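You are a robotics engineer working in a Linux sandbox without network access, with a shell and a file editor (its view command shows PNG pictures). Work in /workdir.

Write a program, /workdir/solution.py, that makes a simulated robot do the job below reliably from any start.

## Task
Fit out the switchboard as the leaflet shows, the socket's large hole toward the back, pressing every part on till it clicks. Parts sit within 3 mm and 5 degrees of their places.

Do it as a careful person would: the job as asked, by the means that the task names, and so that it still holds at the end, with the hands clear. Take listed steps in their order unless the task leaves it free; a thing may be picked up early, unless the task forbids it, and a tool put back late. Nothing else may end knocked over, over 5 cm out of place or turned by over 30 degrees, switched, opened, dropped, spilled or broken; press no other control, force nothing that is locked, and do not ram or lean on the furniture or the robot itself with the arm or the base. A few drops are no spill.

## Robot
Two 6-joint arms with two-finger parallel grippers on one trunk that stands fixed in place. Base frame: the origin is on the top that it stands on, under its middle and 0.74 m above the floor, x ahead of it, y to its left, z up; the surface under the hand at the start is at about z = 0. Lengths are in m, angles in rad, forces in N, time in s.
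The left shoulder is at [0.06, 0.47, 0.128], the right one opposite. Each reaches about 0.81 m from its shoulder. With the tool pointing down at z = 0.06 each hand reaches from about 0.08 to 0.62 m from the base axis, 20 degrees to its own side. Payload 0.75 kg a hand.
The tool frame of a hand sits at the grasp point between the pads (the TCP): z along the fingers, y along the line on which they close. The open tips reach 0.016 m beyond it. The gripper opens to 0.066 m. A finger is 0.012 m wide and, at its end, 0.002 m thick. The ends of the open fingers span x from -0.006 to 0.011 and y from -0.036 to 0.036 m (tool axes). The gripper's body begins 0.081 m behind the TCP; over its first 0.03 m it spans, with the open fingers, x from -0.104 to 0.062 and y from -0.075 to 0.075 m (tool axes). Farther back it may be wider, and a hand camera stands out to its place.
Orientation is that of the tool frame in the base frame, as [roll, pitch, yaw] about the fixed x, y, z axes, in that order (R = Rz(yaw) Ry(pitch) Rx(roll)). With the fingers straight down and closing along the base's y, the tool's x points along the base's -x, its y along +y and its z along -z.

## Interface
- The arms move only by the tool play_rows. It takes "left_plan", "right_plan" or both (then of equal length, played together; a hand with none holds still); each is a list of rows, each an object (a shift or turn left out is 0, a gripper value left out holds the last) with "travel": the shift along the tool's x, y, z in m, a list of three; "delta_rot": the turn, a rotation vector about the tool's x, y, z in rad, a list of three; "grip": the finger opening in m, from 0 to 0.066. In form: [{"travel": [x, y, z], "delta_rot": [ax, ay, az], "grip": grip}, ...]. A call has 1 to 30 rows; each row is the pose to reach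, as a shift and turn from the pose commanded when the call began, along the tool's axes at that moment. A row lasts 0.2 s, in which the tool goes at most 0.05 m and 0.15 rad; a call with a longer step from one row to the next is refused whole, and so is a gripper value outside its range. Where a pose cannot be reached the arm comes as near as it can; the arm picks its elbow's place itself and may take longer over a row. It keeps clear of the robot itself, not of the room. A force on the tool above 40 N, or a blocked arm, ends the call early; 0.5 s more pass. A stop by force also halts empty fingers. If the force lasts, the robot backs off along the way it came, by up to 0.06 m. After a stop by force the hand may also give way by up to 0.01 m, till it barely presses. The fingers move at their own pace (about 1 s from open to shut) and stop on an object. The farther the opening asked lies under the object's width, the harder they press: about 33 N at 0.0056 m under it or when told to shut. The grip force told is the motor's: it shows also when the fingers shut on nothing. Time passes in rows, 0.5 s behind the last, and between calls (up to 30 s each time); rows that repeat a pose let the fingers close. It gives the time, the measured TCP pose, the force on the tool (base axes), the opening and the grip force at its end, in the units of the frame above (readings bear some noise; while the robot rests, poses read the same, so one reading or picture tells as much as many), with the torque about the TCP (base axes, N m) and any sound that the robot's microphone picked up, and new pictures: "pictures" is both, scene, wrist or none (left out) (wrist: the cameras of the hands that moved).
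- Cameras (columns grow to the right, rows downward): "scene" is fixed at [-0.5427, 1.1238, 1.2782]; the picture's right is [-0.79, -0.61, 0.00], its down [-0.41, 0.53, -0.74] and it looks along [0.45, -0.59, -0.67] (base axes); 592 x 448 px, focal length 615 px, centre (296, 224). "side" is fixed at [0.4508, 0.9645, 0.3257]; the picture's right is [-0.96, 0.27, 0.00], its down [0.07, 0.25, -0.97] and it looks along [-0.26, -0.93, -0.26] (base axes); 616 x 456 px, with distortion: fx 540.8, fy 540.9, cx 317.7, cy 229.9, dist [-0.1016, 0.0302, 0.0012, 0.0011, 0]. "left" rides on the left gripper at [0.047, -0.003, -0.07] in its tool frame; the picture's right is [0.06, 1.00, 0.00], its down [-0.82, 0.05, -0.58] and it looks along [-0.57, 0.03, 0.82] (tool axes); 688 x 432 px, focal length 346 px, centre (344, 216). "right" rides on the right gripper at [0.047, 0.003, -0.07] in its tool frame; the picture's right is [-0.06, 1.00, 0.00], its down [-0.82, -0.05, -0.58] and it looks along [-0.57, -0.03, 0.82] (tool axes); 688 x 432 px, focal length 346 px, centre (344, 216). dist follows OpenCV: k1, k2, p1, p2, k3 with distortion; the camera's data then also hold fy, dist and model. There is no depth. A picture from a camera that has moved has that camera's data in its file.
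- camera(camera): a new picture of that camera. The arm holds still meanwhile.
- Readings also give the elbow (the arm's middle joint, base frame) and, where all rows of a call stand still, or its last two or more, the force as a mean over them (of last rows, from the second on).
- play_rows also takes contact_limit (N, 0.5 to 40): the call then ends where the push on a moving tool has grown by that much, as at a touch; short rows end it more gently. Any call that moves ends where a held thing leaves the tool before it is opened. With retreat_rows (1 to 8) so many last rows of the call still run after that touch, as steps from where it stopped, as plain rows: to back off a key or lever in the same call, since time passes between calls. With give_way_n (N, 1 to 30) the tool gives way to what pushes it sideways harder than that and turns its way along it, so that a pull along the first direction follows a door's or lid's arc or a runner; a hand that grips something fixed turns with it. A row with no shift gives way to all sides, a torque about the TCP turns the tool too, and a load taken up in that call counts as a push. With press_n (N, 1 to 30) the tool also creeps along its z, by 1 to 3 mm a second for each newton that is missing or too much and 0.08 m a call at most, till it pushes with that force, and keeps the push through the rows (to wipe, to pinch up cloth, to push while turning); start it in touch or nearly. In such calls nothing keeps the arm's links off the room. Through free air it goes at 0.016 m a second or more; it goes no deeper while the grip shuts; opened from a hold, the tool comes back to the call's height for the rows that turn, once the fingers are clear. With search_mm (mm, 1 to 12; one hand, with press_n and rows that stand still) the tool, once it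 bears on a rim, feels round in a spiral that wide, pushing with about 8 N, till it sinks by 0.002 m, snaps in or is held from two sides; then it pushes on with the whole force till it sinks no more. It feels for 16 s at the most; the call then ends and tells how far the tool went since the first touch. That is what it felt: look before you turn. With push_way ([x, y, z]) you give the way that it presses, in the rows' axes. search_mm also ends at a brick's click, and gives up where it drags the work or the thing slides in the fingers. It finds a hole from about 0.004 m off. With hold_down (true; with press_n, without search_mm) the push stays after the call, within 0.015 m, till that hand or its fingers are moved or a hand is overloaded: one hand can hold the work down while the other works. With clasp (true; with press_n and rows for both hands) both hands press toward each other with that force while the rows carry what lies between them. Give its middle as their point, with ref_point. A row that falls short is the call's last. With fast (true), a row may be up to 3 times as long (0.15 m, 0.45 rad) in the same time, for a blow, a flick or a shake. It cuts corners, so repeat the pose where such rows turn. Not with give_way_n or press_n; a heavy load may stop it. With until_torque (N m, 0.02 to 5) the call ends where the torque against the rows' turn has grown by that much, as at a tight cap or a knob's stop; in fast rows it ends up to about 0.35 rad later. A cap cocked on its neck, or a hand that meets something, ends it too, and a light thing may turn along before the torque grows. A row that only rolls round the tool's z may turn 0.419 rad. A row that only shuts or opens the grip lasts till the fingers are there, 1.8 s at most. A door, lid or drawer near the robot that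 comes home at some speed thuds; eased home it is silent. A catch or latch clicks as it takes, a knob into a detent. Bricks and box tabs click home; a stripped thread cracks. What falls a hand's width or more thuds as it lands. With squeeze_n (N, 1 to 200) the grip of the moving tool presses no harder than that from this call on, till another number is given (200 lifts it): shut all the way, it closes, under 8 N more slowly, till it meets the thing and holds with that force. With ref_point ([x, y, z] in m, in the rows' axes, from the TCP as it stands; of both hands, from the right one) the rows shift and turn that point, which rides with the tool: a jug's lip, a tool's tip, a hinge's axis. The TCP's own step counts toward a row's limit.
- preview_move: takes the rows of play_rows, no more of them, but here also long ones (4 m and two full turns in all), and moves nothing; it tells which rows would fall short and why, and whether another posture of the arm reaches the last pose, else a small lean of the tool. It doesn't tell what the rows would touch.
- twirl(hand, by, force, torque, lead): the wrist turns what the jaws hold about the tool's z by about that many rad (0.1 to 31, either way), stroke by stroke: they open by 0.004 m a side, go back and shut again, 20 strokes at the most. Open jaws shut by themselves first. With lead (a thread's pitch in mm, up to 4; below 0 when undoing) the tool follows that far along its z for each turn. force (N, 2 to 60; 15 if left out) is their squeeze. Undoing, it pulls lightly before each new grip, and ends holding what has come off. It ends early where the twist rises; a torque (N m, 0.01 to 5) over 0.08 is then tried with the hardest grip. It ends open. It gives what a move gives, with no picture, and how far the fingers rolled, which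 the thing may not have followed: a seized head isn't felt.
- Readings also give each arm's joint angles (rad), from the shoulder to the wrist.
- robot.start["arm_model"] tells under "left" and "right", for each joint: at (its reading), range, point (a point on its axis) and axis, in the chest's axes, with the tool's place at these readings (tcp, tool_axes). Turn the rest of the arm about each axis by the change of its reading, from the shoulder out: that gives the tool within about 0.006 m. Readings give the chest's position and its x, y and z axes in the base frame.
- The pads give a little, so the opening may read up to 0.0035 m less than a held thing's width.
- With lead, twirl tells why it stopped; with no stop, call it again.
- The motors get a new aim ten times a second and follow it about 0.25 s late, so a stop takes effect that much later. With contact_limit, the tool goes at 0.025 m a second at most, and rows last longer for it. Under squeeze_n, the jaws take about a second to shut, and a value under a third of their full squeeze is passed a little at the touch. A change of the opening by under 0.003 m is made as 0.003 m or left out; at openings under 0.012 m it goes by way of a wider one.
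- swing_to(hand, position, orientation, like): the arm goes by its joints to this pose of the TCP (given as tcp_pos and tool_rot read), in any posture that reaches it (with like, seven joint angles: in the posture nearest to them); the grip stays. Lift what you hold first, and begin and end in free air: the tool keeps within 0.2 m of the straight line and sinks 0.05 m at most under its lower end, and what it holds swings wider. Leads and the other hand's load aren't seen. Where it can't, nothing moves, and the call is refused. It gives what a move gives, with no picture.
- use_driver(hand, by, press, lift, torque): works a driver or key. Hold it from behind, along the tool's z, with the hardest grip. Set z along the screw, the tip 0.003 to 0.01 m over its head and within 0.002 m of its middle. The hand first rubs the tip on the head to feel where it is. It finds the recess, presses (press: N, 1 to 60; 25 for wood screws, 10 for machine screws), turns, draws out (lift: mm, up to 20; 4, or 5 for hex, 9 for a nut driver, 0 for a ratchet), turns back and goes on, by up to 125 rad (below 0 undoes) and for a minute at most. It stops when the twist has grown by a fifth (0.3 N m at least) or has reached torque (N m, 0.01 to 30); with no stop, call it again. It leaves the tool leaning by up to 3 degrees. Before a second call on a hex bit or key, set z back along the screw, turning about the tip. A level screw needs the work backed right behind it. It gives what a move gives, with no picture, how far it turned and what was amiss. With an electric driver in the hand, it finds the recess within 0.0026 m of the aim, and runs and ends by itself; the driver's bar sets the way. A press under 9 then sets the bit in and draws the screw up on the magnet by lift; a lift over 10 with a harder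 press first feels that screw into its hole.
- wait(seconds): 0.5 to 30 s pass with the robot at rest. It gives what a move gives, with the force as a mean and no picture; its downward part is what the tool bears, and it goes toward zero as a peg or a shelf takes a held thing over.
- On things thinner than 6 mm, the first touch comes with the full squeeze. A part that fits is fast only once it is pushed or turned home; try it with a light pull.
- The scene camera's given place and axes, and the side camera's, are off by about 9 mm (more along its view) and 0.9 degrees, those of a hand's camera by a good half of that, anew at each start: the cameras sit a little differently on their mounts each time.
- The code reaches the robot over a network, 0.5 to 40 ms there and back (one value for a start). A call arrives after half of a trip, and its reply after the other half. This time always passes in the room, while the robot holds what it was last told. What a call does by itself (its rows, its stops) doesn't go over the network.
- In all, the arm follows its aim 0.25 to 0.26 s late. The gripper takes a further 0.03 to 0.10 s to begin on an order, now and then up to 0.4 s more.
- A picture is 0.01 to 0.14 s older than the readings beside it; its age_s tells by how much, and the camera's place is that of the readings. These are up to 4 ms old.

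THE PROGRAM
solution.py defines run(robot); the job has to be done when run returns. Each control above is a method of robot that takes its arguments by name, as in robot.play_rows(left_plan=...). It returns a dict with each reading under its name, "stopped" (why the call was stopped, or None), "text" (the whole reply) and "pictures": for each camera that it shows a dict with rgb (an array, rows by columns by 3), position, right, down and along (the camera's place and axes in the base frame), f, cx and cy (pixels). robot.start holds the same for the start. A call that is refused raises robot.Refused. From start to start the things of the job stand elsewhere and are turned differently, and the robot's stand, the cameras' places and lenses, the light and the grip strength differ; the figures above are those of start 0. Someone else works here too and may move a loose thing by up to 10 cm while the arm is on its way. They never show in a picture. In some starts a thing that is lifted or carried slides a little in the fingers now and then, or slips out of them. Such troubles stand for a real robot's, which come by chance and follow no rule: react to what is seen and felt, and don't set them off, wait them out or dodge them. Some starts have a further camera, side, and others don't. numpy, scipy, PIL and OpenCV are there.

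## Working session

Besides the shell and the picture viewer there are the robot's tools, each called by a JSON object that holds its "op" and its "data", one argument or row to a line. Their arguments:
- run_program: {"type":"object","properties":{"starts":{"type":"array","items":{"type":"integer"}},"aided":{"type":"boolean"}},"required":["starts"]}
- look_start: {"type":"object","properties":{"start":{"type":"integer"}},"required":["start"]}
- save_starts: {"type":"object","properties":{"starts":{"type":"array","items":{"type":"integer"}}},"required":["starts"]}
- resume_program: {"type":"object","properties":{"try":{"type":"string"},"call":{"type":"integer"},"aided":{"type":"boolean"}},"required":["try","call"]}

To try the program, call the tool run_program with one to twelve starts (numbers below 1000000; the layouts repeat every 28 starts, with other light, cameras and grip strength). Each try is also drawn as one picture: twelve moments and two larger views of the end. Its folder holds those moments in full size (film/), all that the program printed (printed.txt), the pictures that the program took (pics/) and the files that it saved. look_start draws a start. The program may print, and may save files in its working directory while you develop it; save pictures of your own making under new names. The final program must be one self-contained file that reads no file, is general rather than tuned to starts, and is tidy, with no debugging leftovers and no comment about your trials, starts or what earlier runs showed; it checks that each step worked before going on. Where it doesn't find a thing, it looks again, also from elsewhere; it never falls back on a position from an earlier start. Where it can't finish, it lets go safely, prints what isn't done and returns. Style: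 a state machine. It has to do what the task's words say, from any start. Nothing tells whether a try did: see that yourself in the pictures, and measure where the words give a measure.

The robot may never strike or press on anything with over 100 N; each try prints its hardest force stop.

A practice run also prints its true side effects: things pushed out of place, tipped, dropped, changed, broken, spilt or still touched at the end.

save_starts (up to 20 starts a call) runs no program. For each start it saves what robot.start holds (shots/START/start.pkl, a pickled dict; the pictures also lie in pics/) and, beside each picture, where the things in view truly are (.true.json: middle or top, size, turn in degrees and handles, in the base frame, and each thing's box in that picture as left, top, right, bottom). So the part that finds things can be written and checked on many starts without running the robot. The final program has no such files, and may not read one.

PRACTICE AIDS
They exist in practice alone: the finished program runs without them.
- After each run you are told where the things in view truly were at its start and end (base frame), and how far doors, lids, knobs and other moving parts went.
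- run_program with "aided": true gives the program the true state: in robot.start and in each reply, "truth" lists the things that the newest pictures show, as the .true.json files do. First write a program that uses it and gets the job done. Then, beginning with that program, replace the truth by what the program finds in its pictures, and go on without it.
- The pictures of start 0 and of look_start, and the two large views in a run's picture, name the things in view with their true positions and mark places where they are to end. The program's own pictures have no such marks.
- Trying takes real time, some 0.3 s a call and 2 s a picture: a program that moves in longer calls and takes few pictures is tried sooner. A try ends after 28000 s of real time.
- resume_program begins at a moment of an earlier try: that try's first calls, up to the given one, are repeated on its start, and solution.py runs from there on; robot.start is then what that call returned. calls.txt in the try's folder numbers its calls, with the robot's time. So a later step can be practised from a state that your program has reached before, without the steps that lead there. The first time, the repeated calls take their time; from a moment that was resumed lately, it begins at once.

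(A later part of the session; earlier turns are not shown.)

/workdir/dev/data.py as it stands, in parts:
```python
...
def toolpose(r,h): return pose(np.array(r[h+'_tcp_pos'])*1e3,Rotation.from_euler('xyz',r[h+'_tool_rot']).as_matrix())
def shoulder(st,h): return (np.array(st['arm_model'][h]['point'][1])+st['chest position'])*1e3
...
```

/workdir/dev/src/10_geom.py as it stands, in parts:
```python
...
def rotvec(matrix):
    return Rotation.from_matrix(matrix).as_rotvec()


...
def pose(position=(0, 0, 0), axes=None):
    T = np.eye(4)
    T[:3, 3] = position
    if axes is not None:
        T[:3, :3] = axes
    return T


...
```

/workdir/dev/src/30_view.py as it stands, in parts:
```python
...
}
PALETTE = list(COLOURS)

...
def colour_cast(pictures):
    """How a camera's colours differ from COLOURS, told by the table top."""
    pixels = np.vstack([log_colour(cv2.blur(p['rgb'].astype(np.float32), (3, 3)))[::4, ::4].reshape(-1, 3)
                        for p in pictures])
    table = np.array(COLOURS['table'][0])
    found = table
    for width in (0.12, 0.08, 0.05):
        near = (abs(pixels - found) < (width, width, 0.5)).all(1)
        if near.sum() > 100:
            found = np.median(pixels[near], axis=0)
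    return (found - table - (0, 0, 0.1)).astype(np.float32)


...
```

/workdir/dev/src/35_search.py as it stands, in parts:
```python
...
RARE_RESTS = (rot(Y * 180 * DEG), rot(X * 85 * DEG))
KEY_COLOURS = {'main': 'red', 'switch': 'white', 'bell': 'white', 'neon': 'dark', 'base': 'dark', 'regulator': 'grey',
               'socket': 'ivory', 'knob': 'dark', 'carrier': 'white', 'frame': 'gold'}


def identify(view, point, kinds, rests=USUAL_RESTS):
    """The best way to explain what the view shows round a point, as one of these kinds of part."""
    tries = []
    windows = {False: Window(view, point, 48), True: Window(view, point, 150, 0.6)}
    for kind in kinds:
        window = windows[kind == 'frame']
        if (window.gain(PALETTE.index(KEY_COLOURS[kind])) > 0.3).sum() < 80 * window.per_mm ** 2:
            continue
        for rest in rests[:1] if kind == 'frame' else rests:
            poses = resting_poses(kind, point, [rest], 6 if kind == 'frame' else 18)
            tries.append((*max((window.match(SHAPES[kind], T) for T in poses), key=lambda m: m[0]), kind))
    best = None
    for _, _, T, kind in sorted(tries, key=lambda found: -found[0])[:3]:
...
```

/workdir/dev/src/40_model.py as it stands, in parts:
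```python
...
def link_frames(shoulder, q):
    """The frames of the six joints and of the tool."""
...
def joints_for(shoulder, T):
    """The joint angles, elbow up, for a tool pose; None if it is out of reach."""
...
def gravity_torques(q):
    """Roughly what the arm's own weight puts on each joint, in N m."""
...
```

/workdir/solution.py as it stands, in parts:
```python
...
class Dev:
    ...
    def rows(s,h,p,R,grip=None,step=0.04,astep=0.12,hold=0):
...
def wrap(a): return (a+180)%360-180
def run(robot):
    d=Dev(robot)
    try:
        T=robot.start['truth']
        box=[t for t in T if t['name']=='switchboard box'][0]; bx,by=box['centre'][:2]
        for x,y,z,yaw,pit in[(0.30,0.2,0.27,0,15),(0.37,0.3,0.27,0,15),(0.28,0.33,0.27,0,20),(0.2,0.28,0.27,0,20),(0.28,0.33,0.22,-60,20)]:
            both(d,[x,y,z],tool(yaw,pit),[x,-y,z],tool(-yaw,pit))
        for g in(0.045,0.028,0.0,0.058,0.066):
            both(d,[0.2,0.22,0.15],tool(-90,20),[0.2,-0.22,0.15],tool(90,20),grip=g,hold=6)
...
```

View /tmp/a.png

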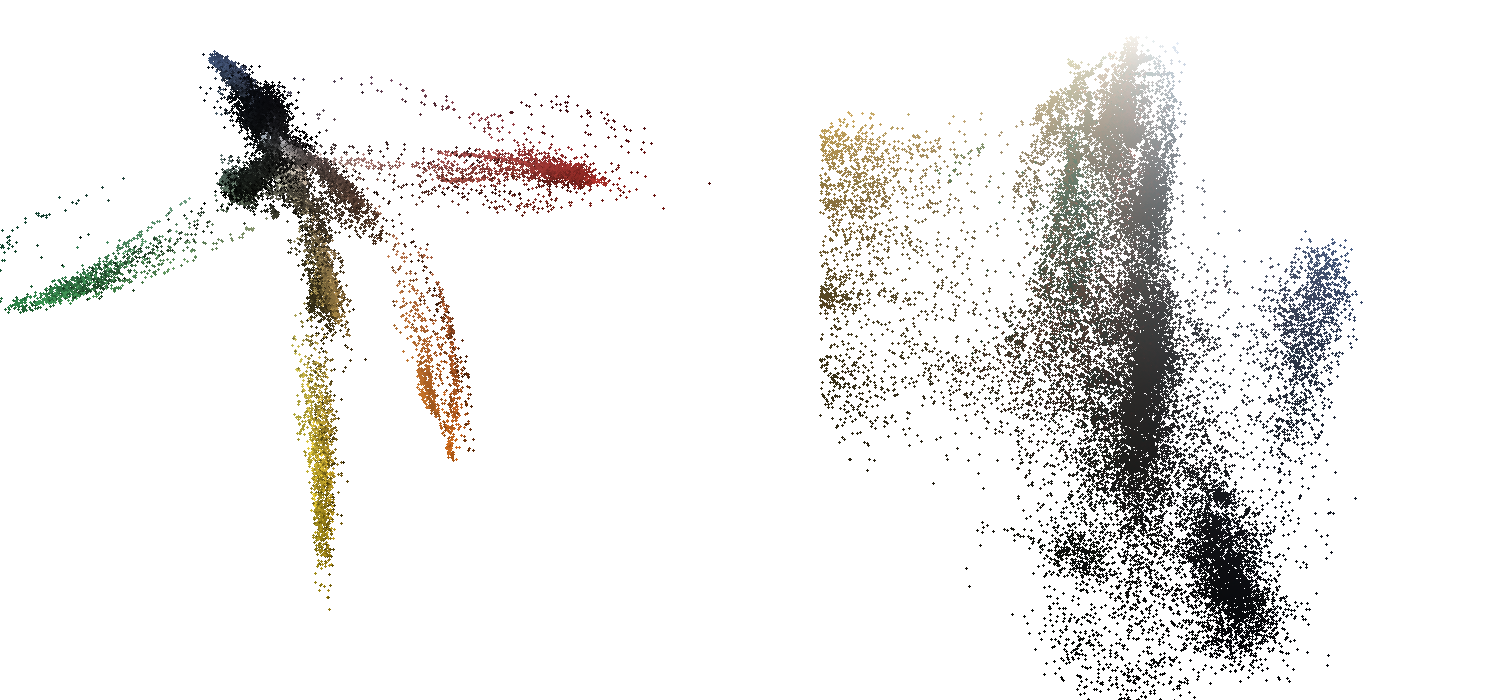

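```bash
cd /workdir/dev; python3 - <<'E'
s=open('src/30_view.py').read()
a=s.index("COLOURS = {");b=s.index("PALETTE =")
s=s[:a]+'''COLOURS = {
    'table': ((-0.165, -0.13, 4.85), (0.035, 0.04, 0.33)),
    'board': ((-0.165, 0.27, 4.45), (0.05, 0.06, 0.30)),
    'white': ((0.02, -0.05, 5.25), (0.04, 0.045, 0.28)),
    'ivory': ((0.035, -0.13, 5.25), (0.04, 0.05, 0.28)),
    'grey': ((0.0, 0.0, 4.95), (0.035, 0.035, 0.22)),
    'steel': ((0.0, 0.0, 5.0), (0.04, 0.04, 0.35)),
    'black': ((-0.02, 0.02, 3.70), (0.055, 0.085, 0.40)),
    'red': ((0.88, -0.07, 4.20), (0.22, 0.08, 0.35)),
    'orange': ((0.50, -0.70, 4.75), (0.12, 0.24, 0.30)),
    'gold': ((0.16, -0.45, 4.80), (0.045, 0.12, 0.42)),
    'yellow': ((0.15, -1.10, 5.05), (0.05, 0.24, 0.28)),
    'green': ((-0.68, -0.44, 4.85), (0.19, 0.10, 0.32)),
    'wood': ((0.19, -0.13, 4.30), (0.08, 0.08, 0.28)),
}
'''+s[b:]
s=s.replace("(found - table - (0, 0, 0.1))","(found - table - (0, 0, 0.15))")
open('src/30_view.py','w').write(s)
for f in('src/25_parts.py','src/35_search.py'):
    s=open(f).read().replace("'dark'","'black'").replace("'brass'","'gold'");open(f,'w').write(s)
E
cat > rec.py <<'E'


# ---- development only ----
import pickle, time, traceback
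class Recorder:
    def __init__(s, robot):
        s._r = robot; s.start = robot.start; s.Refused = robot.Refused
        s._f = open('log.pkl', 'wb'); s.n = 0; s.put('start', {}, robot.start)
    def put(s, name, k, r):
        r = dict(r)
        if 'pictures' in r: r['pictures'] = {c: {**p, 'rgb': cv2.imencode('.png', p['rgb'])[1]} for c, p in r['pictures'].items() if c in ('left', 'right')}
        r['wall'] = time.time(); pickle.dump((name, k, r), s._f); s._f.flush(); s.n += 1
    def __getattr__(s, name):
        def call(**k):
            r = getattr(s._r, name)(**k)
            if name != 'preview_move': s.put(name, k, r); s.last = r
            return r
        return call
_log = None
def log(*a):
    global _log
    if _log is None: _log = open('notes.txt', 'w'); np.set_printoptions(suppress=True, linewidth=200, precision=2)
    print('[%d]' % (REC.n - 1), *a, file=_log, flush=True)
def run(robot):
    global REC
    REC = Recorder(robot)
    try: main(REC)
    except Exception:
        log(traceback.format_exc()); print(traceback.format_exc()[-600:])
E
cat > build.py <<'E'
import sys,glob
s=''.join(open(f).read() for f in sorted(glob.glob('/workdir/dev/src/*.py')))
if len(sys.argv)>1: s=s.replace('def run(robot)','def main(robot)')+open('/workdir/dev/rec.py').read()+''.join(open('/workdir/dev/'+f).read() for f in sys.argv[1:] if f!='dev')
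open('/workdir/solution.py','w').write(s)
E
cat >> data.py <<'E'
def readlog(f,pics=True):
    out=[]
    with open(f if f.endswith('.pkl') else glob.glob('/workdir/runs/%s*'%f)[0]+'/log.pkl','rb') as h:
        while True:
            try: n,k,r=pickle.load(h)
            except (EOFError,pickle.UnpicklingError): return out
            if pics:
                for p in r.get('pictures',{}).values(): p['rgb']=cv2.imdecode(p['rgb'],1)
            out.append((n,k,r))
E
cat > x1.py <<'E'
def main(robot):
    st=robot.start;H=('left','right')
    sh={h:(np.array(st['arm_model'][h]['point'][1])+st['chest position'])*1e3 for h in H}
    tp=lambda r,h:pose(np.array(r[h+'_tcp_pos'])*1e3,Rotation.from_euler('xyz',r[h+'_tool_rot']).as_matrix())
    aim={h:joints_for(sh[h],tp(st,h)) for h in H};out=[]
    def go(q,tag,hold=0):
        plans={};n=max(1,int(np.ceil(max(abs(q[h]-aim[h]).max() for h in H)/0.05)))
        for h in H:
            B=inv(link_frames(sh[h],aim[h])[-1]);rows=[]
            for t in list(np.arange(1,n+1)/n)+[1]*hold:
                D=B@link_frames(sh[h],aim[h]+(q[h]-aim[h])*t)[-1];rows.append(dict(travel=(D[:3,3]/1e3).tolist(),delta_rot=rotvec(D[:3,:3]).tolist()))
            plans[h+'_plan']=rows
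        r=robot.play_rows(**plans)
        for h in H:
            m=joints_for(sh[h],tp(r,h));out.append((tag,h,aim[h].copy(),q[h].copy(),m,np.array(r[h+'_joint angles']),r[h+'_wrist_force']));aim[h]=q[h].copy()
    D=np.diag([-1.,1,-1])
    for k,(x,y,z) in enumerate([(330,130,90),(300,250,60),(240,370,60),(400,60,100)]):
        q0={h:joints_for(sh[h],pose((x,y*s if k<3 or s>0 else -300,z),D)) for h,s in zip(H,(1,-1))}
        if k==0:
            for h in H:
                T=link_frames(sh[h],q0[h])[-1];r=robot.swing_to(hand=h,position=(T[:3,3]/1e3).tolist(),orientation=Rotation.from_matrix(T[:3,:3]).as_euler('xyz').tolist());aim[h]=q0[h]
                log(h,(joints_for(sh[h],tp(r,h))-q0[h])*1e3,r['t'],r['text'][:150])
        go(q0,(k,'go'))
        for a in(1,-1,1,-1):
            v=a*.04*np.array([1,1,-1,1,1,1]);go({h:q0[h]+v for h in H},(k,'big'))
        go({h:q0[h]+v for h in H},(k,'hold'),5)
        if k in(0,2):
            for i in range(1,5): go({h:q0[h]+v*(1+i*.025) for h in H},(k,'on'))
            for i in range(1,13): go({h:q0[h]+v*1.1+i*np.array([1,4,-2,1,1.5,1.2])*1e-3 for h in H},(k,'back'))
    pickle.dump(out,open('fr.pkl','wb'))
E
python3 build.py x1.py
```

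```text
(no output)
```

{"op": "run_program", "data": {
  "starts": [0,3,7]
}}

```text
start 0: the program ran to its end; ended at 47 s after 53 calls; force stops 0; side effects: none; picture: runs/006_start0/film.png
truly, at the start (base frame, m): switchboard box middle [0.293, 0.007, 0.019], turned -90.0 degrees; red main switch middle [0.253, 0.331, 0.02], turned -90.0 degrees; black fuse base middle [0.253, -0.239, 0.019], turned -90.0 degrees; orange neon indicator middle [0.253, 0.203, 0.02], turned -90.0 degrees; white switch module middle [0.253, -0.137, 0.02], turned -90.0 degrees; grey fan regulator middle [0.253, -0.302, 0.024], turned -90.0 degrees; three pin socket module middle [0.253, 0.267, 0.019], turned -90.0 degrees; white switch module middle [0.237, 0.373, 0.017], turned -96.0 degrees; white switch module middle [0.348, 0.155, 0.02], turned -90.0 degrees; white switch module middle [0.401, -0.154, 0.013], turned -9.0 degrees; green bell push middle [0.253, -0.188, 0.021], turned -90.0 degrees; china fuse carrier middle [0.351, 0.249, 0.014], turned 9.0 degrees; black regulator knob middle [0.167, -0.383, 0.008], turned 27.0 degrees; gold cover frame middle [0.373, 0.411, 0.009], turned -114.0 degrees; gold cover frame middle [0.38, -0.354, 0.009], turned -94.0 degrees; switchboard leaflet middle [0.534, 0.043, 0.133], turned -89.0 degrees
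truly, at the end (base frame, m): switchboard box middle [0.293, 0.007, 0.019], turned -90.0 degrees; red main switch middle [0.253, 0.331, 0.02], turned -90.0 degrees; black fuse base middle [0.253, -0.239, 0.019], turned -90.0 degrees; orange neon indicator middle [0.253, 0.203, 0.02], turned -90.0 degrees; white switch module middle [0.253, -0.137, 0.02], turned -90.0 degrees; grey fan regulator middle [0.248, -0.305, 0.024], turned -90.0 degrees; three pin socket module middle [0.253, 0.267, 0.019], turned -90.0 degrees; white switch module middle [0.237, 0.373, 0.017], turned -96.0 degrees; white switch module middle [0.348, 0.155, 0.02], turned -90.0 degrees; white switch module middle [0.401, -0.154, 0.013], turned -9.0 degrees; green bell push middle [0.253, -0.188, 0.021], turned -90.0 degrees; china fuse carrier middle [0.351, 0.249, 0.014], turned 9.0 degrees; black regulator knob middle [0.167, -0.383, 0.008], turned 27.0 degrees; gold cover frame middle [0.373, 0.411, 0.009], turned -114.0 degrees; gold cover frame middle [0.38, -0.354, 0.009], turned -94.0 degrees; left module board middle [0.303, 0.267, 0.003], turned -90.0 degrees
Traceback (most recent call last):
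  File "solution.py", line 655, in run
    try: main(REC)
         ~~~~^^^^^
  File "solution.py", line 680, in main
    go(q0,(k,'go'))
    ~~^^^^^^^^^^^^^
  File "solution.py", line 670, in go
    r=robot.play_rows(**plans)
  File "solution.py", line 643, in call
    r = getattr(s._r, name)(**k)
Refused: the rows must be a list of 1 to 30 entries

start 3: the program ran to its end; ended at 48 s after 53 calls; force stops 0; side effects: none; picture: runs/006_start3/film.png
truly, at the start (base frame, m): switchboard box middle [0.293, 0.007, 0.019], turned -90.0 degrees; red main switch middle [0.253, 0.331, 0.02], turned -90.0 degrees; black fuse base middle [0.253, -0.239, 0.019], turned -90.0 degrees; orange neon indicator middle [0.253, 0.203, 0.02], turned -90.0 degrees; white switch module middle [0.253, -0.137, 0.02], turned -90.0 degrees; grey fan regulator middle [0.16, -0.279, 0.018], turned -25.0 degrees; three pin socket module middle [0.205, 0.414, 0.016], turned 14.0 degrees; white switch module middle [0.288, 0.415, 0.015], turned 119.0 degrees; white switch module middle [0.348, 0.155, 0.02], turned -90.0 degrees; white switch module middle [0.348, -0.141, 0.02], turned -90.0 degrees; green bell push middle [0.253, -0.188, 0.021], turned -90.0 degrees; china fuse carrier middle [0.253, 0.153, 0.017], turned -90.0 degrees; black regulator knob middle [0.209, -0.413, 0.008], turned -113.0 degrees; gold cover frame middle [0.35, 0.297, 0.011], turned -90.0 degrees; gold cover frame middle [0.327, -0.381, 0.011], turned -93.0 degrees; left module board middle [0.303, 0.267, 0.003], turned -90.0 degrees
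truly, at the end (base frame, m): switchboard box middle [0.293, 0.007, 0.019], turned -90.0 degrees; red main switch middle [0.253, 0.331, 0.02], turned -90.0 degrees; black fuse base middle [0.253, -0.239, 0.019], turned -90.0 degrees; orange neon indicator middle [0.253, 0.203, 0.02], turned -90.0 degrees; white switch module middle [0.253, -0.137, 0.02], turned -90.0 degrees; grey fan regulator middle [0.16, -0.279, 0.018], turned -25.0 degrees; three pin socket module middle [0.205, 0.414, 0.016], turned 14.0 degrees; white switch module middle [0.288, 0.415, 0.015], turned 119.0 degrees; white switch module middle [0.348, 0.155, 0.02], turned -90.0 degrees; white switch module middle [0.348, -0.141, 0.02], turned -90.0 degrees; green bell push middle [0.253, -0.188, 0.021], turned -90.0 degrees; china fuse carrier middle [0.253, 0.153, 0.017], turned -90.0 degrees; black regulator knob middle [0.209, -0.413, 0.008], turned -113.0 degrees; gold cover frame middle [0.35, 0.297, 0.011], turned -90.0 degrees; gold cover frame middle [0.327, -0.381, 0.011], turned -93.0 degrees; left module board middle [0.303, 0.267, 0.003], turned -90.0 degrees
Traceback (most recent call last):
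  File "solution.py", line 655, in run
    try: main(REC)
         ~~~~^^^^^
  File "solution.py", line 680, in main
    go(q0,(k,'go'))
    ~~^^^^^^^^^^^^^
  File "solution.py", line 670, in go
    r=robot.play_rows(**plans)
  File "solution.py", line 643, in call
    r = getattr(s._r, name)(**k)
Refused: the rows must be a list of 1 to 30 entries

start 7: the program ran to its end; ended at 49 s after 53 calls; force stops 0; side effects: none; picture: runs/006_start7/film.png
truly, at the start (base frame, m): switchboard box middle [0.293, 0.007, 0.019], turned -90.0 degrees; red main switch middle [0.225, 0.398, 0.017], turned -64.0 degrees; black fuse base middle [0.253, -0.239, 0.019], turned -90.0 degrees; orange neon indicator middle [0.253, 0.203, 0.02], turned -90.0 degrees; white switch module middle [0.253, -0.137, 0.02], turned -90.0 degrees; grey fan regulator middle [0.134, -0.286, 0.018], turned -68.0 degrees; three pin socket module middle [0.253, 0.267, 0.019], turned -90.0 degrees; white switch module middle [0.279, 0.406, 0.016], turned 115.0 degrees; white switch module middle [0.348, 0.155, 0.02], turned -90.0 degrees; white switch module middle [0.402, -0.142, 0.012], turned -1.0 degrees; green bell push middle [0.394, -0.226, 0.016], turned 12.0 degrees; china fuse carrier middle [0.253, 0.153, 0.017], turned -90.0 degrees; black regulator knob middle [0.128, -0.357, 0.008], turned 113.0 degrees; gold cover frame middle [0.35, 0.297, 0.011], turned -90.0 degrees; gold cover frame middle [0.357, -0.36, 0.011], turned -150.0 degrees; right module board middle [0.303, -0.253, 0.003], turned -90.0 degrees
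truly, at the end (base frame, m): switchboard box middle [0.293, 0.007, 0.019], turned -90.0 degrees; red main switch middle [0.225, 0.398, 0.017], turned -64.0 degrees; black fuse base middle [0.253, -0.239, 0.019], turned -90.0 degrees; orange neon indicator middle [0.253, 0.203, 0.02], turned -90.0 degrees; white switch module middle [0.253, -0.137, 0.02], turned -90.0 degrees; grey fan regulator middle [0.134, -0.286, 0.018], turned -68.0 degrees; three pin socket module middle [0.253, 0.267, 0.019], turned -90.0 degrees; white switch module middle [0.279, 0.406, 0.016], turned 115.0 degrees; white switch module middle [0.348, 0.155, 0.02], turned -90.0 degrees; white switch module middle [0.402, -0.142, 0.012], turned -1.0 degrees; green bell push middle [0.394, -0.226, 0.016], turned 12.0 degrees; china fuse carrier middle [0.253, 0.153, 0.017], turned -90.0 degrees; black regulator knob middle [0.128, -0.357, 0.008], turned 113.0 degrees; gold cover frame middle [0.35, 0.297, 0.011], turned -90.0 degrees; gold cover frame middle [0.357, -0.36, 0.011], turned -150.0 degrees; left module board middle [0.303, 0.267, 0.003], turned -90.0 degrees
Traceback (most recent call last):
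  File "solution.py", line 655, in run
    try: main(REC)
         ~~~~^^^^^
  File "solution.py", line 680, in main
    go(q0,(k,'go'))
    ~~^^^^^^^^^^^^^
  File "solution.py", line 670, in go
    r=robot.play_rows(**plans)
  File "solution.py", line 643, in call
    r = getattr(s._r, name)(**k)
Refused: the rows must be a list of 1 to 30 entries
```

```bash
cd /workdir/dev; cat > x1a.py <<'E'
from data import *
for run in('006_start0','006_start3','006_start7'):
    log=readlog(run,False);st=log[0][2]
    for h in('left','right'):
        sh=shoulder(st,h);C=toolpose(st,h);A=[];Q=[]
        for n,k,r in log[1:]:
            if n=='swing_to' and k['hand']==h:C=pose(np.array(k['position'])*1e3,Rotation.from_euler('xyz',k['orientation']).as_matrix())
            if h+'_plan' in k: x=k[h+'_plan'][-1];C=C@pose(np.array(x['travel'])*1e3,rot(x['delta_rot']))
            A.append(joints_for(sh,C));Q.append(joints_for(sh,toolpose(r,h)))
        L=(np.array(A)-Q)*1e3;Q=np.array(Q)*1e3
        if run[-1]=='3' and h=='left':
            for i in range(0,25):print(i,L[i].round(1),(Q[i]-Q[i-1]).round(1),log[i+1][2][h+'_wrist_force'])
        for b in(3,25,31):
            print(run[-1],h[0],'band',((L[b]+L[b+2]-L[b+1]-L[b+3])/4).round(1),'mid',L[b:b+4].mean(0).round(1),'g',gravity_torques(A[b])[1:3])
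print([ (round(r['wall']-log[i][2]['wall'],1),round(r['t']-log[i][2]['t'],1)) for i,(n,k,r) in enumerate(log[1:16])])
E
python3 x1a.py
```

```text
0 l band [-1.2 12.1 -7.1  6.5  6.   1.5] mid [ -0.7 -13.9  -8.   -1.3  -1.9  -1.6] g [5.75 2.88]
0 l band [  2.8  13.  -10.6   5.2   6.7   5.4] mid [ -4.6 -16.3  -9.    2.    5.7  -5.3] g [4.09 2.56]
0 l band [ 4.5  7.3 -8.2  3.9  4.9  4.9] mid [-2.2 -5.2 -7.1  1.6  0.1 -0.8] g [2.01 2.51]
0 r band [ -2.1  14.3 -10.8   6.1   6.3   0. ] mid [  1.5 -21.7  -2.6  -0.4  -0.4   3. ] g [5.75 2.88]
0 r band [ 3.2  7.6 -8.9  3.9  8.2  2.2] mid [ -0.3 -14.7 -10.1   0.7   3.4  -1.7] g [4.09 2.56]
0 r band [ 5.9  9.7 -9.3  4.3  3.6  9. ] mid [  3.1  -9.7 -10.4   2.2   6.2   1.1] g [2.01 2.51]
0 [ 1.  -2.6 -3.1  1.9 -1.3  5.9] [ 422.7  653.3 -941.3   36.7  290.5  414.1] [0.1, 0.6, 1.7]
1 [-0.4 -3.4 -5.   3.2 -0.1  2.1] [ 1.3  0.8  2.  -1.3 -1.2  3.8] [0.4, -0.4, 2.9]
2 [-0.4 -3.2 -6.1  3.2  0.7  2.1] [ 0.  -0.2  1.  -0.  -0.8  0. ] [0.8, -0.7, 2.1]
3 [ -0.8  -6.  -13.7   6.3   2.8  -1.3] [ 40.4  42.8 -32.4  37.   37.9  43.3] [-4.4, 4.7, -1.0]
4 [ -0.4 -26.7  -1.6  -4.8  -6.7  -3.2] [-80.4 -59.3  67.9 -68.9 -70.5 -78.1] [4.0, -5.8, -0.9]
5 [ -0.2  -3.4 -15.6   7.2   6.1   3. ] [ 79.8  56.7 -66.1  68.   67.2  73.9] [-3.8, 4.4, -1.0]
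6 [  2.8 -31.    3.   -5.4  -4.7  -1.8] [-83.  -52.3  61.5 -67.4 -69.2 -75.3] [4.4, -5.2, -0.1]
7 [  2.9 -30.6   2.7  -5.4  -4.7   0.4] [-0.2 -0.4  0.2  0.   0.1 -2.2] [4.8, -5.9, -1.3]
8 [  1.7 -30.8   2.8  -5.6  -4.9   0.9] [ 0.2 -0.8  0.9 -0.8 -0.8 -1.5] [4.5, -4.5, -0.4]
9 [  2.  -27.5  -1.3  -6.6  -5.    1.1] [-1.3 -4.3  5.2 -0.  -0.9 -1.3] [3.3, -5.9, -0.3]
10 [  1.3 -28.1  -1.   -7.6  -5.8   0.4] [-0.3 -0.5  0.7 -0.  -0.3 -0.3] [4.2, -5.1, 0.3]
11 [  2.1 -29.1  -3.7  -8.6  -3.1   1.1] [-1.8 -0.   3.6 -0.  -3.7 -1.6] [4.0, -5.5, 0.0]
12 [  3.3 -25.7  -4.7  -7.6  -2.    2.5] [-0.2  0.6 -1.   0.   0.3 -0.2] [4.2, -4.4, -0.7]
13 [  4.3 -21.6  -6.5  -6.6  -0.7   3.7] [ 0.  -0.1 -0.2  0.   0.3 -0. ] [4.7, -4.7, -0.7]
14 [  5.1 -16.4  -9.9  -5.3   3.8   2.5] [ 0.2 -1.1  1.4 -0.2 -3.   2.3] [1.1, -2.1, -0.8]
15 [  5.8 -12.5 -11.9  -4.3   5.2   3.4] [ 0.3  0.  -0.  -0.   0.   0.3] [4.2, -3.1, 0.5]
16 [  3.7  -7.9 -13.7   0.3   3.5   0.2] [ 3.  -0.5 -0.2 -3.7  3.2  4.4] [-1.3, 1.9, -0.7]
17 [  1.9  -4.1 -15.8   1.4   5.2  -1.4] [ 2.8  0.2  0.1 -0.  -0.2  2.8] [-2.4, 1.9, -0.2]
18 [  2.3  -2.1 -16.4  -0.2   3.9  -1.8] [ 0.6  2.  -1.4  2.6  2.8  1.6] [-2.8, 3.6, 0.1]
19 [  3.    0.4 -20.4   0.    8.3   1.3] [ 0.3  1.5  2.   0.8 -2.9 -1.9] [-2.3, 3.7, 0.8]
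20 [  4.   -0.7 -19.9  -2.5   6.9   1.8] [ 0.   5.1 -2.6  3.5  2.9  0.6] [-3.6, 5.1, -0.6]
21 [  4.7  -0.5 -21.8  -0.8   9.9   2.4] [ 0.2  3.8 -0.  -0.6 -1.6  0.6] [-4.1, 5.0, -0.4]
22 [  1.9  -2.3 -18.6   2.6   4.5  -1.1] [ 3.9  5.8 -5.3 -2.4  6.9  4.7] [-3.0, 4.0, -1.0]
23 [  0.9  -3.7 -16.5   3.3   4.5  -1.7] [ 1.9  5.4 -4.1  0.3  1.5  1.8] [-2.8, 4.9, -0.5]
24 [ -0.6 -20.3  -1.7   6.   -1.6  -0.2] [-124.  -262.3  469.9   29.3 -197.7 -129.4] [4.2, -3.7, 0.2]
3 l band [-0.8 12.1 -7.7  5.9  5.1  1.7] mid [  0.3 -16.8  -7.    0.8  -0.6  -0.8] g [5.76 2.88]
3 l band [ 0.1  8.3 -5.   2.4  2.2  3.7] mid [  1.3 -12.7  -9.3   2.5   2.5   0.1] g [4.09 2.56]
3 l band [ 2.7  5.8 -7.3  4.   4.4  2.9] mid [ -1.2  -3.8 -12.8   2.7   4.8  -3.1] g [2.02 2.51]
3 r band [ -0.3  14.3 -10.5   5.4   7.2   3.9] mid [ -0.  -12.5 -13.1  -0.6   1.7  -0.2] g [5.75 2.88]
3 r band [ 0.3  9.4 -7.9  4.   6.7 -1.9] mid [ -1.7 -12.7  -8.9  -0.7   5.6  -3.5] g [4.09 2.56]
3 r band [ 3.8  7.3 -7.9  3.3  6.   3. ] mid [-2.3 -2.8 -8.4  3.4 -0.6 -4.6] g [2.01 2.51]
7 l band [ -0.2  14.7 -12.4   3.3   7.6   4.2] mid [ -0.2 -15.   -6.7   0.9  -1.3  -0.4] g [5.76 2.88]
7 l band [-0.3 10.8 -7.5  3.7  1.9  4.1] mid [  0.  -12.3 -10.7   0.8   3.4  -0.2] g [4.09 2.56]
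7 l band [-0.7  7.5 -9.9  5.1  7.4 -0.2] mid [ 0.4 -7.5 -7.4 -0.   0.7 -0.4] g [2.02 2.51]
7 r band [-2.  14.6 -9.   5.4  7.   1. ] mid [ -3.1 -17.9  -6.4   0.9  -0.4  -3.6] g [5.76 2.88]
7 r band [ 1.6 11.  -7.3  2.6  5.5  5.8] mid [ -0.1 -12.4  -6.1  -0.7  -0.5   0.8] g [4.09 2.56]
7 r band [ 2.3  7.6 -8.   1.7  6.   5.1] mid [-3.  -4.7 -8.3  2.6  0.5 -5.3] g [2.02 2.51]
[(1.2, 1.4), (0.8, 1.2), (0.7, 0.8), (0.7, 0.8), (1.1, 1.1), (1.4, 1.0), (0.7, 0.9), (1.3, 1.8), (0.6, 0.7), (0.6, 0.7), (0.9, 0.8), (0.8, 0.7), (0.8, 0.8), (0.7, 0.7), (0.6, 0.8)]
```

```bash
cd /workdir/dev; cat > x1b.py <<'E'
from data import *
log=readlog('006_start3',False);st=log[0][2]
for h in('left','right'):
    sh=shoulder(st,h);C=toolpose(st,h);sg=np.array([1,1,1,1,1,1]) if h=='left' else np.array([-1,1,1,-1,1,-1])
    for i,(n,k,r) in enumerate(log[1:25]):
        if n=='swing_to' and k['hand']==h:C=pose(np.array(k['position'])*1e3,Rotation.from_euler('xyz',k['orientation']).as_matrix())
        if h+'_plan' in k: x=k[h+'_plan'][-1];C=C@pose(np.array(x['travel'])*1e3,rot(x['delta_rot']))
        a=joints_for(sh,C)*1e3;j=np.array(r[h+'_joint angles'])[REAL_JOINTS]*sg*1e3;q=joints_for(sh,toolpose(r,h))*1e3
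        if i==6:a0=a;j0=j;p0=toolpose(r,h)[:3,3];c0=C[:3,3]
        if i>=6:print(i,(a-a0).round(1),(j-j0).round(0),(q-j).round(1),(C[:3,3]-c0).round(1),(toolpose(r,h)[:3,3]-p0).round(1))
E
python3 x1b.py
```

```text
6 [0. 0. 0. 0. 0. 0.] [0. 0. 0. 0. 0. 0.] [ 0.2 -2.2  1.8  0.4 -0.3  2.7] [0. 0. 0.] [0. 0. 0.]
7 [0. 0. 0. 0. 0. 0.] [ 0.  0.  2.  0.  0. -2.] [ 0.  -2.6  0.1  0.4 -0.2  2.5] [0. 0. 0.] [0.  0.1 0.1]
8 [-1. -1.  1. -1. -1. -1.] [ 0.  0.  2.  0.  0. -2.] [ 0.2 -3.4  0.9 -0.4 -1.   1.1] [0.4 0.5 0.2] [0.  0.2 0.2]
9 [-2. -2.  2. -2. -2. -2.] [-2. -6.  7.  0. -2. -4.] [ 0.9 -1.7  1.1 -0.4  0.1  1.8] [0.8 0.9 0.3] [-0.4  1.5  0.6]
10 [-3. -3.  3. -3. -3. -3.] [-2. -6.  7.  0. -2. -4.] [ 0.6 -2.2  1.8 -0.4 -0.2  1.5] [1.2 1.4 0.5] [-0.4  1.7  0.6]
11 [-4. -4.  4. -4. -4. -4.] [-4. -6. 10.  0. -5. -6.] [ 0.8 -2.2  2.4 -0.4 -0.8  1.9] [1.7 1.8 0.6] [-0.1  2.5 -0.4]
12 [-3.   0.   2.  -3.  -2.5 -2.8] [-4. -6. 10.  0. -7. -6.] [ 0.6 -1.5  1.5 -0.4  1.5  1.7] [ 1.3  1.3 -0.5] [ 0.1  2.4 -0.4]
13 [-2.   4.  -0.  -2.  -1.  -1.6] [-4. -7. 10.  0. -7. -6.] [ 0.6 -0.7  1.3 -0.4  1.8  1.7] [ 1.   0.8 -1.7] [ 0.1  2.4 -0.3]
14 [-1.   8.  -2.  -1.   0.5 -0.4] [-4. -7. 10.  0. -7. -4.] [ 0.9 -1.8  2.7 -0.7 -1.2  2. ] [ 0.6  0.2 -2.9] [ 0.2  2.2 -0.2]
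15 [ 0.  12.  -4.  -0.   2.   0.8] [-4. -7. 12.  0. -9. -4.] [ 1.2 -1.8  0.7 -0.7  0.8  2.3] [ 0.3 -0.3 -4. ] [ 0.1  2.1 -0.2]
16 [ 1.  16.  -6.   1.   3.5  2. ] [ 0. -7. 12. -5. -5.  3.] [ 0.2 -2.3  0.5  0.7  0.  -0.3] [-0.1 -0.8 -5.2] [-0.7  2.1  0.1]
17 [ 2.  20.  -8.   2.   5.   3.2] [ 3. -7. 10. -5. -5.  5.] [ 0.  -2.1  2.5  0.6 -0.1  0.6] [-0.4 -1.4 -6.4] [-1.6  1.3  0. ]
18 [  3.   24.  -10.    3.    6.5   4.4] [ 3. -6. 10. -2. -3.  5.] [ 0.6 -1.1  1.2  0.2  0.7  2.2] [-0.8 -1.9 -7.6] [-2.3  1.  -0.5]
19 [  4.   28.  -12.    4.    8.    5.6] [ 3. -2. 10. -2. -3.  5.] [ 1.  -3.7  3.2  1.  -2.2  0.3] [-1.2 -2.4 -8.7] [-2.6  0.9 -1.7]
20 [  5.   32.  -14.    5.    9.5   6.8] [ 3.  1. 10.  2. -3.  5.] [ 1.  -1.5  0.6  0.5  0.7  0.9] [-1.5 -2.9 -9.9] [-3.1  0.5 -3.2]
21 [  6.  36. -16.   6.  11.   8.] [ 3.  5.  9.  2. -3.  5.] [ 1.2 -1.8  1.6 -0.2 -0.9  1.5] [ -1.9  -3.4 -11.1] [-3.   0.4 -4.8]
22 [  7.   40.  -18.    7.   12.5   9.2] [ 7. 12.  3.  2.  4.  8.] [ 1.1 -3.   2.3 -2.6 -1.   3.2] [ -2.3  -3.9 -12.3] [-3.9 -0.4 -5.8]
23 [  8.   44.  -20.    8.   14.   10.4] [ 9. 15.  2.  2.  4. 10.] [ 1.  -0.6 -0.7 -2.3  0.5  3. ] [ -2.6  -4.5 -13.4] [-4.1 -1.5 -7. ]
6 [0. 0. 0. 0. 0. 0.] [0. 0. 0. 0. 0. 0.] [ 0.6 -3.5  2.4  1.8 -0.4 -2.2] [0. 0. 0.] [0. 0. 0.]
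7 [0. 0. 0. 0. 0. 0.] [ 0. -2.  1. -1.  0.  0.] [ 1.3 -2.7  3.3 -0.2 -1.5 -0.4] [0. 0. 0.] [-0.4 -0.1  0. ]
8 [-1. -1.  1. -1. -1. -1.] [ 0. -2.  1. -1.  0. -3.] [ 1.4 -3.2  3.7 -0.2 -1.5 -1.3] [-0.5  0.3  0.2] [-0.4 -0.2  0.1]
9 [-2. -2.  2. -2. -2. -2.] [-2. -2.  1. -1.  0. -5.] [ 0.4 -2.8  3.8 -0.2 -2.1 -2.3] [-1.1  0.6  0.3] [-1.4  0.6 -0.1]
10 [-3. -3.  3. -3. -3. -3.] [-2. -2.  1. -1.  0. -5.] [ 0.6 -3.2  4.  -0.2 -2.  -2.1] [-1.6  0.9  0.5] [-1.4  0.5  0. ]
11 [-4. -4.  4. -4. -4. -4.] [ -3.  -7.  10.  -7. -13.  -7.] [-0.3 -1.3  1.3  1.5  0.7 -1.2] [-2.2  1.2  0.6] [-2.5  1.6 -0.4]
12 [-3.   0.   2.  -3.  -2.5 -2.8] [ -3.  -7.  10.  -8. -13.  -5.] [ 0.3 -1.9  2.  -1.4  0.8 -0.2] [-1.6  1.  -0.5] [-3.   1.7 -0.3]
13 [-2.   4.  -0.  -2.  -1.  -1.6] [ -3.  -7.  10.  -7. -13.  -3.] [ 1.3 -2.1  2.2 -0.   0.5 -1. ] [-1.   0.8 -1.7] [-2.3  1.2 -0.3]
14 [-1.   8.  -2.  -1.   0.5 -0.4] [ -3.  -7.  10.  -7. -14.  -3.] [ 0.8 -2.2  2.4  1.7  0.2 -3.2] [-0.4  0.6 -2.9] [-2.1  1.3 -0.3]
15 [ 0.  12.  -4.  -0.   2.   0.8] [ -3.  -7.  10.  -3. -14.  -3.] [ 0.6 -2.9  3.   1.6  0.2 -2.8] [ 0.2  0.3 -4. ] [-1.7  0.8 -0.2]
16 [ 1.  16.  -6.   1.   3.5  2. ] [ -3.  -7.  10.  -1. -14.  -3.] [ 0.6 -2.9  3.  -0.4  0.2 -2.8] [ 0.8  0.1 -5.2] [-1.7  0.8 -0.2]
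17 [ 2.  20.  -8.   2.   5.   3.2] [-2. -4. 10. -1. -9. -2.] [ 0.9 -2.5  2.  -1.   0.7 -0.3] [ 1.4 -0.1 -6.4] [-1.9 -0.2 -1.4]
18 [  3.   24.  -10.    3.    6.5   4.4] [ 2. -4. 10. -1. -9.  0.] [-0.6 -1.5  1.6 -0.3  1.   0. ] [ 2.  -0.3 -7.6] [-0.9 -0.9 -1.7]
19 [  4.   28.  -12.    4.    8.    5.6] [ 2. -2. 10. -1. -9.  2.] [ 0.  -2.4  1.7 -0.4 -0.2 -1.4] [ 2.6 -0.6 -8.7] [-0.6 -0.9 -2.2]
20 [  5.   32.  -14.    5.    9.5   6.8] [ 2.  5.  7. -1. -6.  3.] [ 0.1 -2.1  1.3 -0.3  1.5 -2.3] [ 3.2 -0.8 -9.9] [-0.7 -1.1 -4.4]
21 [  6.  36. -16.   6.  11.   8.] [ 5.  9.  3. -1. -4.  5.] [-0.1 -3.6  4.  -0.3 -1.6 -1.4] [  3.8  -1.1 -11.1] [ 0.6 -1.4 -5.1]
22 [  7.   40.  -18.    7.   12.5   9.2] [ 5. 14.  0.  4.  0.  3.] [ 0.  -2.3  0.8  0.6  1.6  0.5] [  4.4  -1.3 -12.3] [ 1.6 -1.9 -6.1]
23 [  8.   44.  -20.    8.   14.   10.4] [ 5. 16.  0.  4.  0.  3.] [-0.3 -3.9  2.3  0.5 -0.3  0.2] [  4.9  -1.6 -13.4] [ 1.4 -1.9 -6.7]
```

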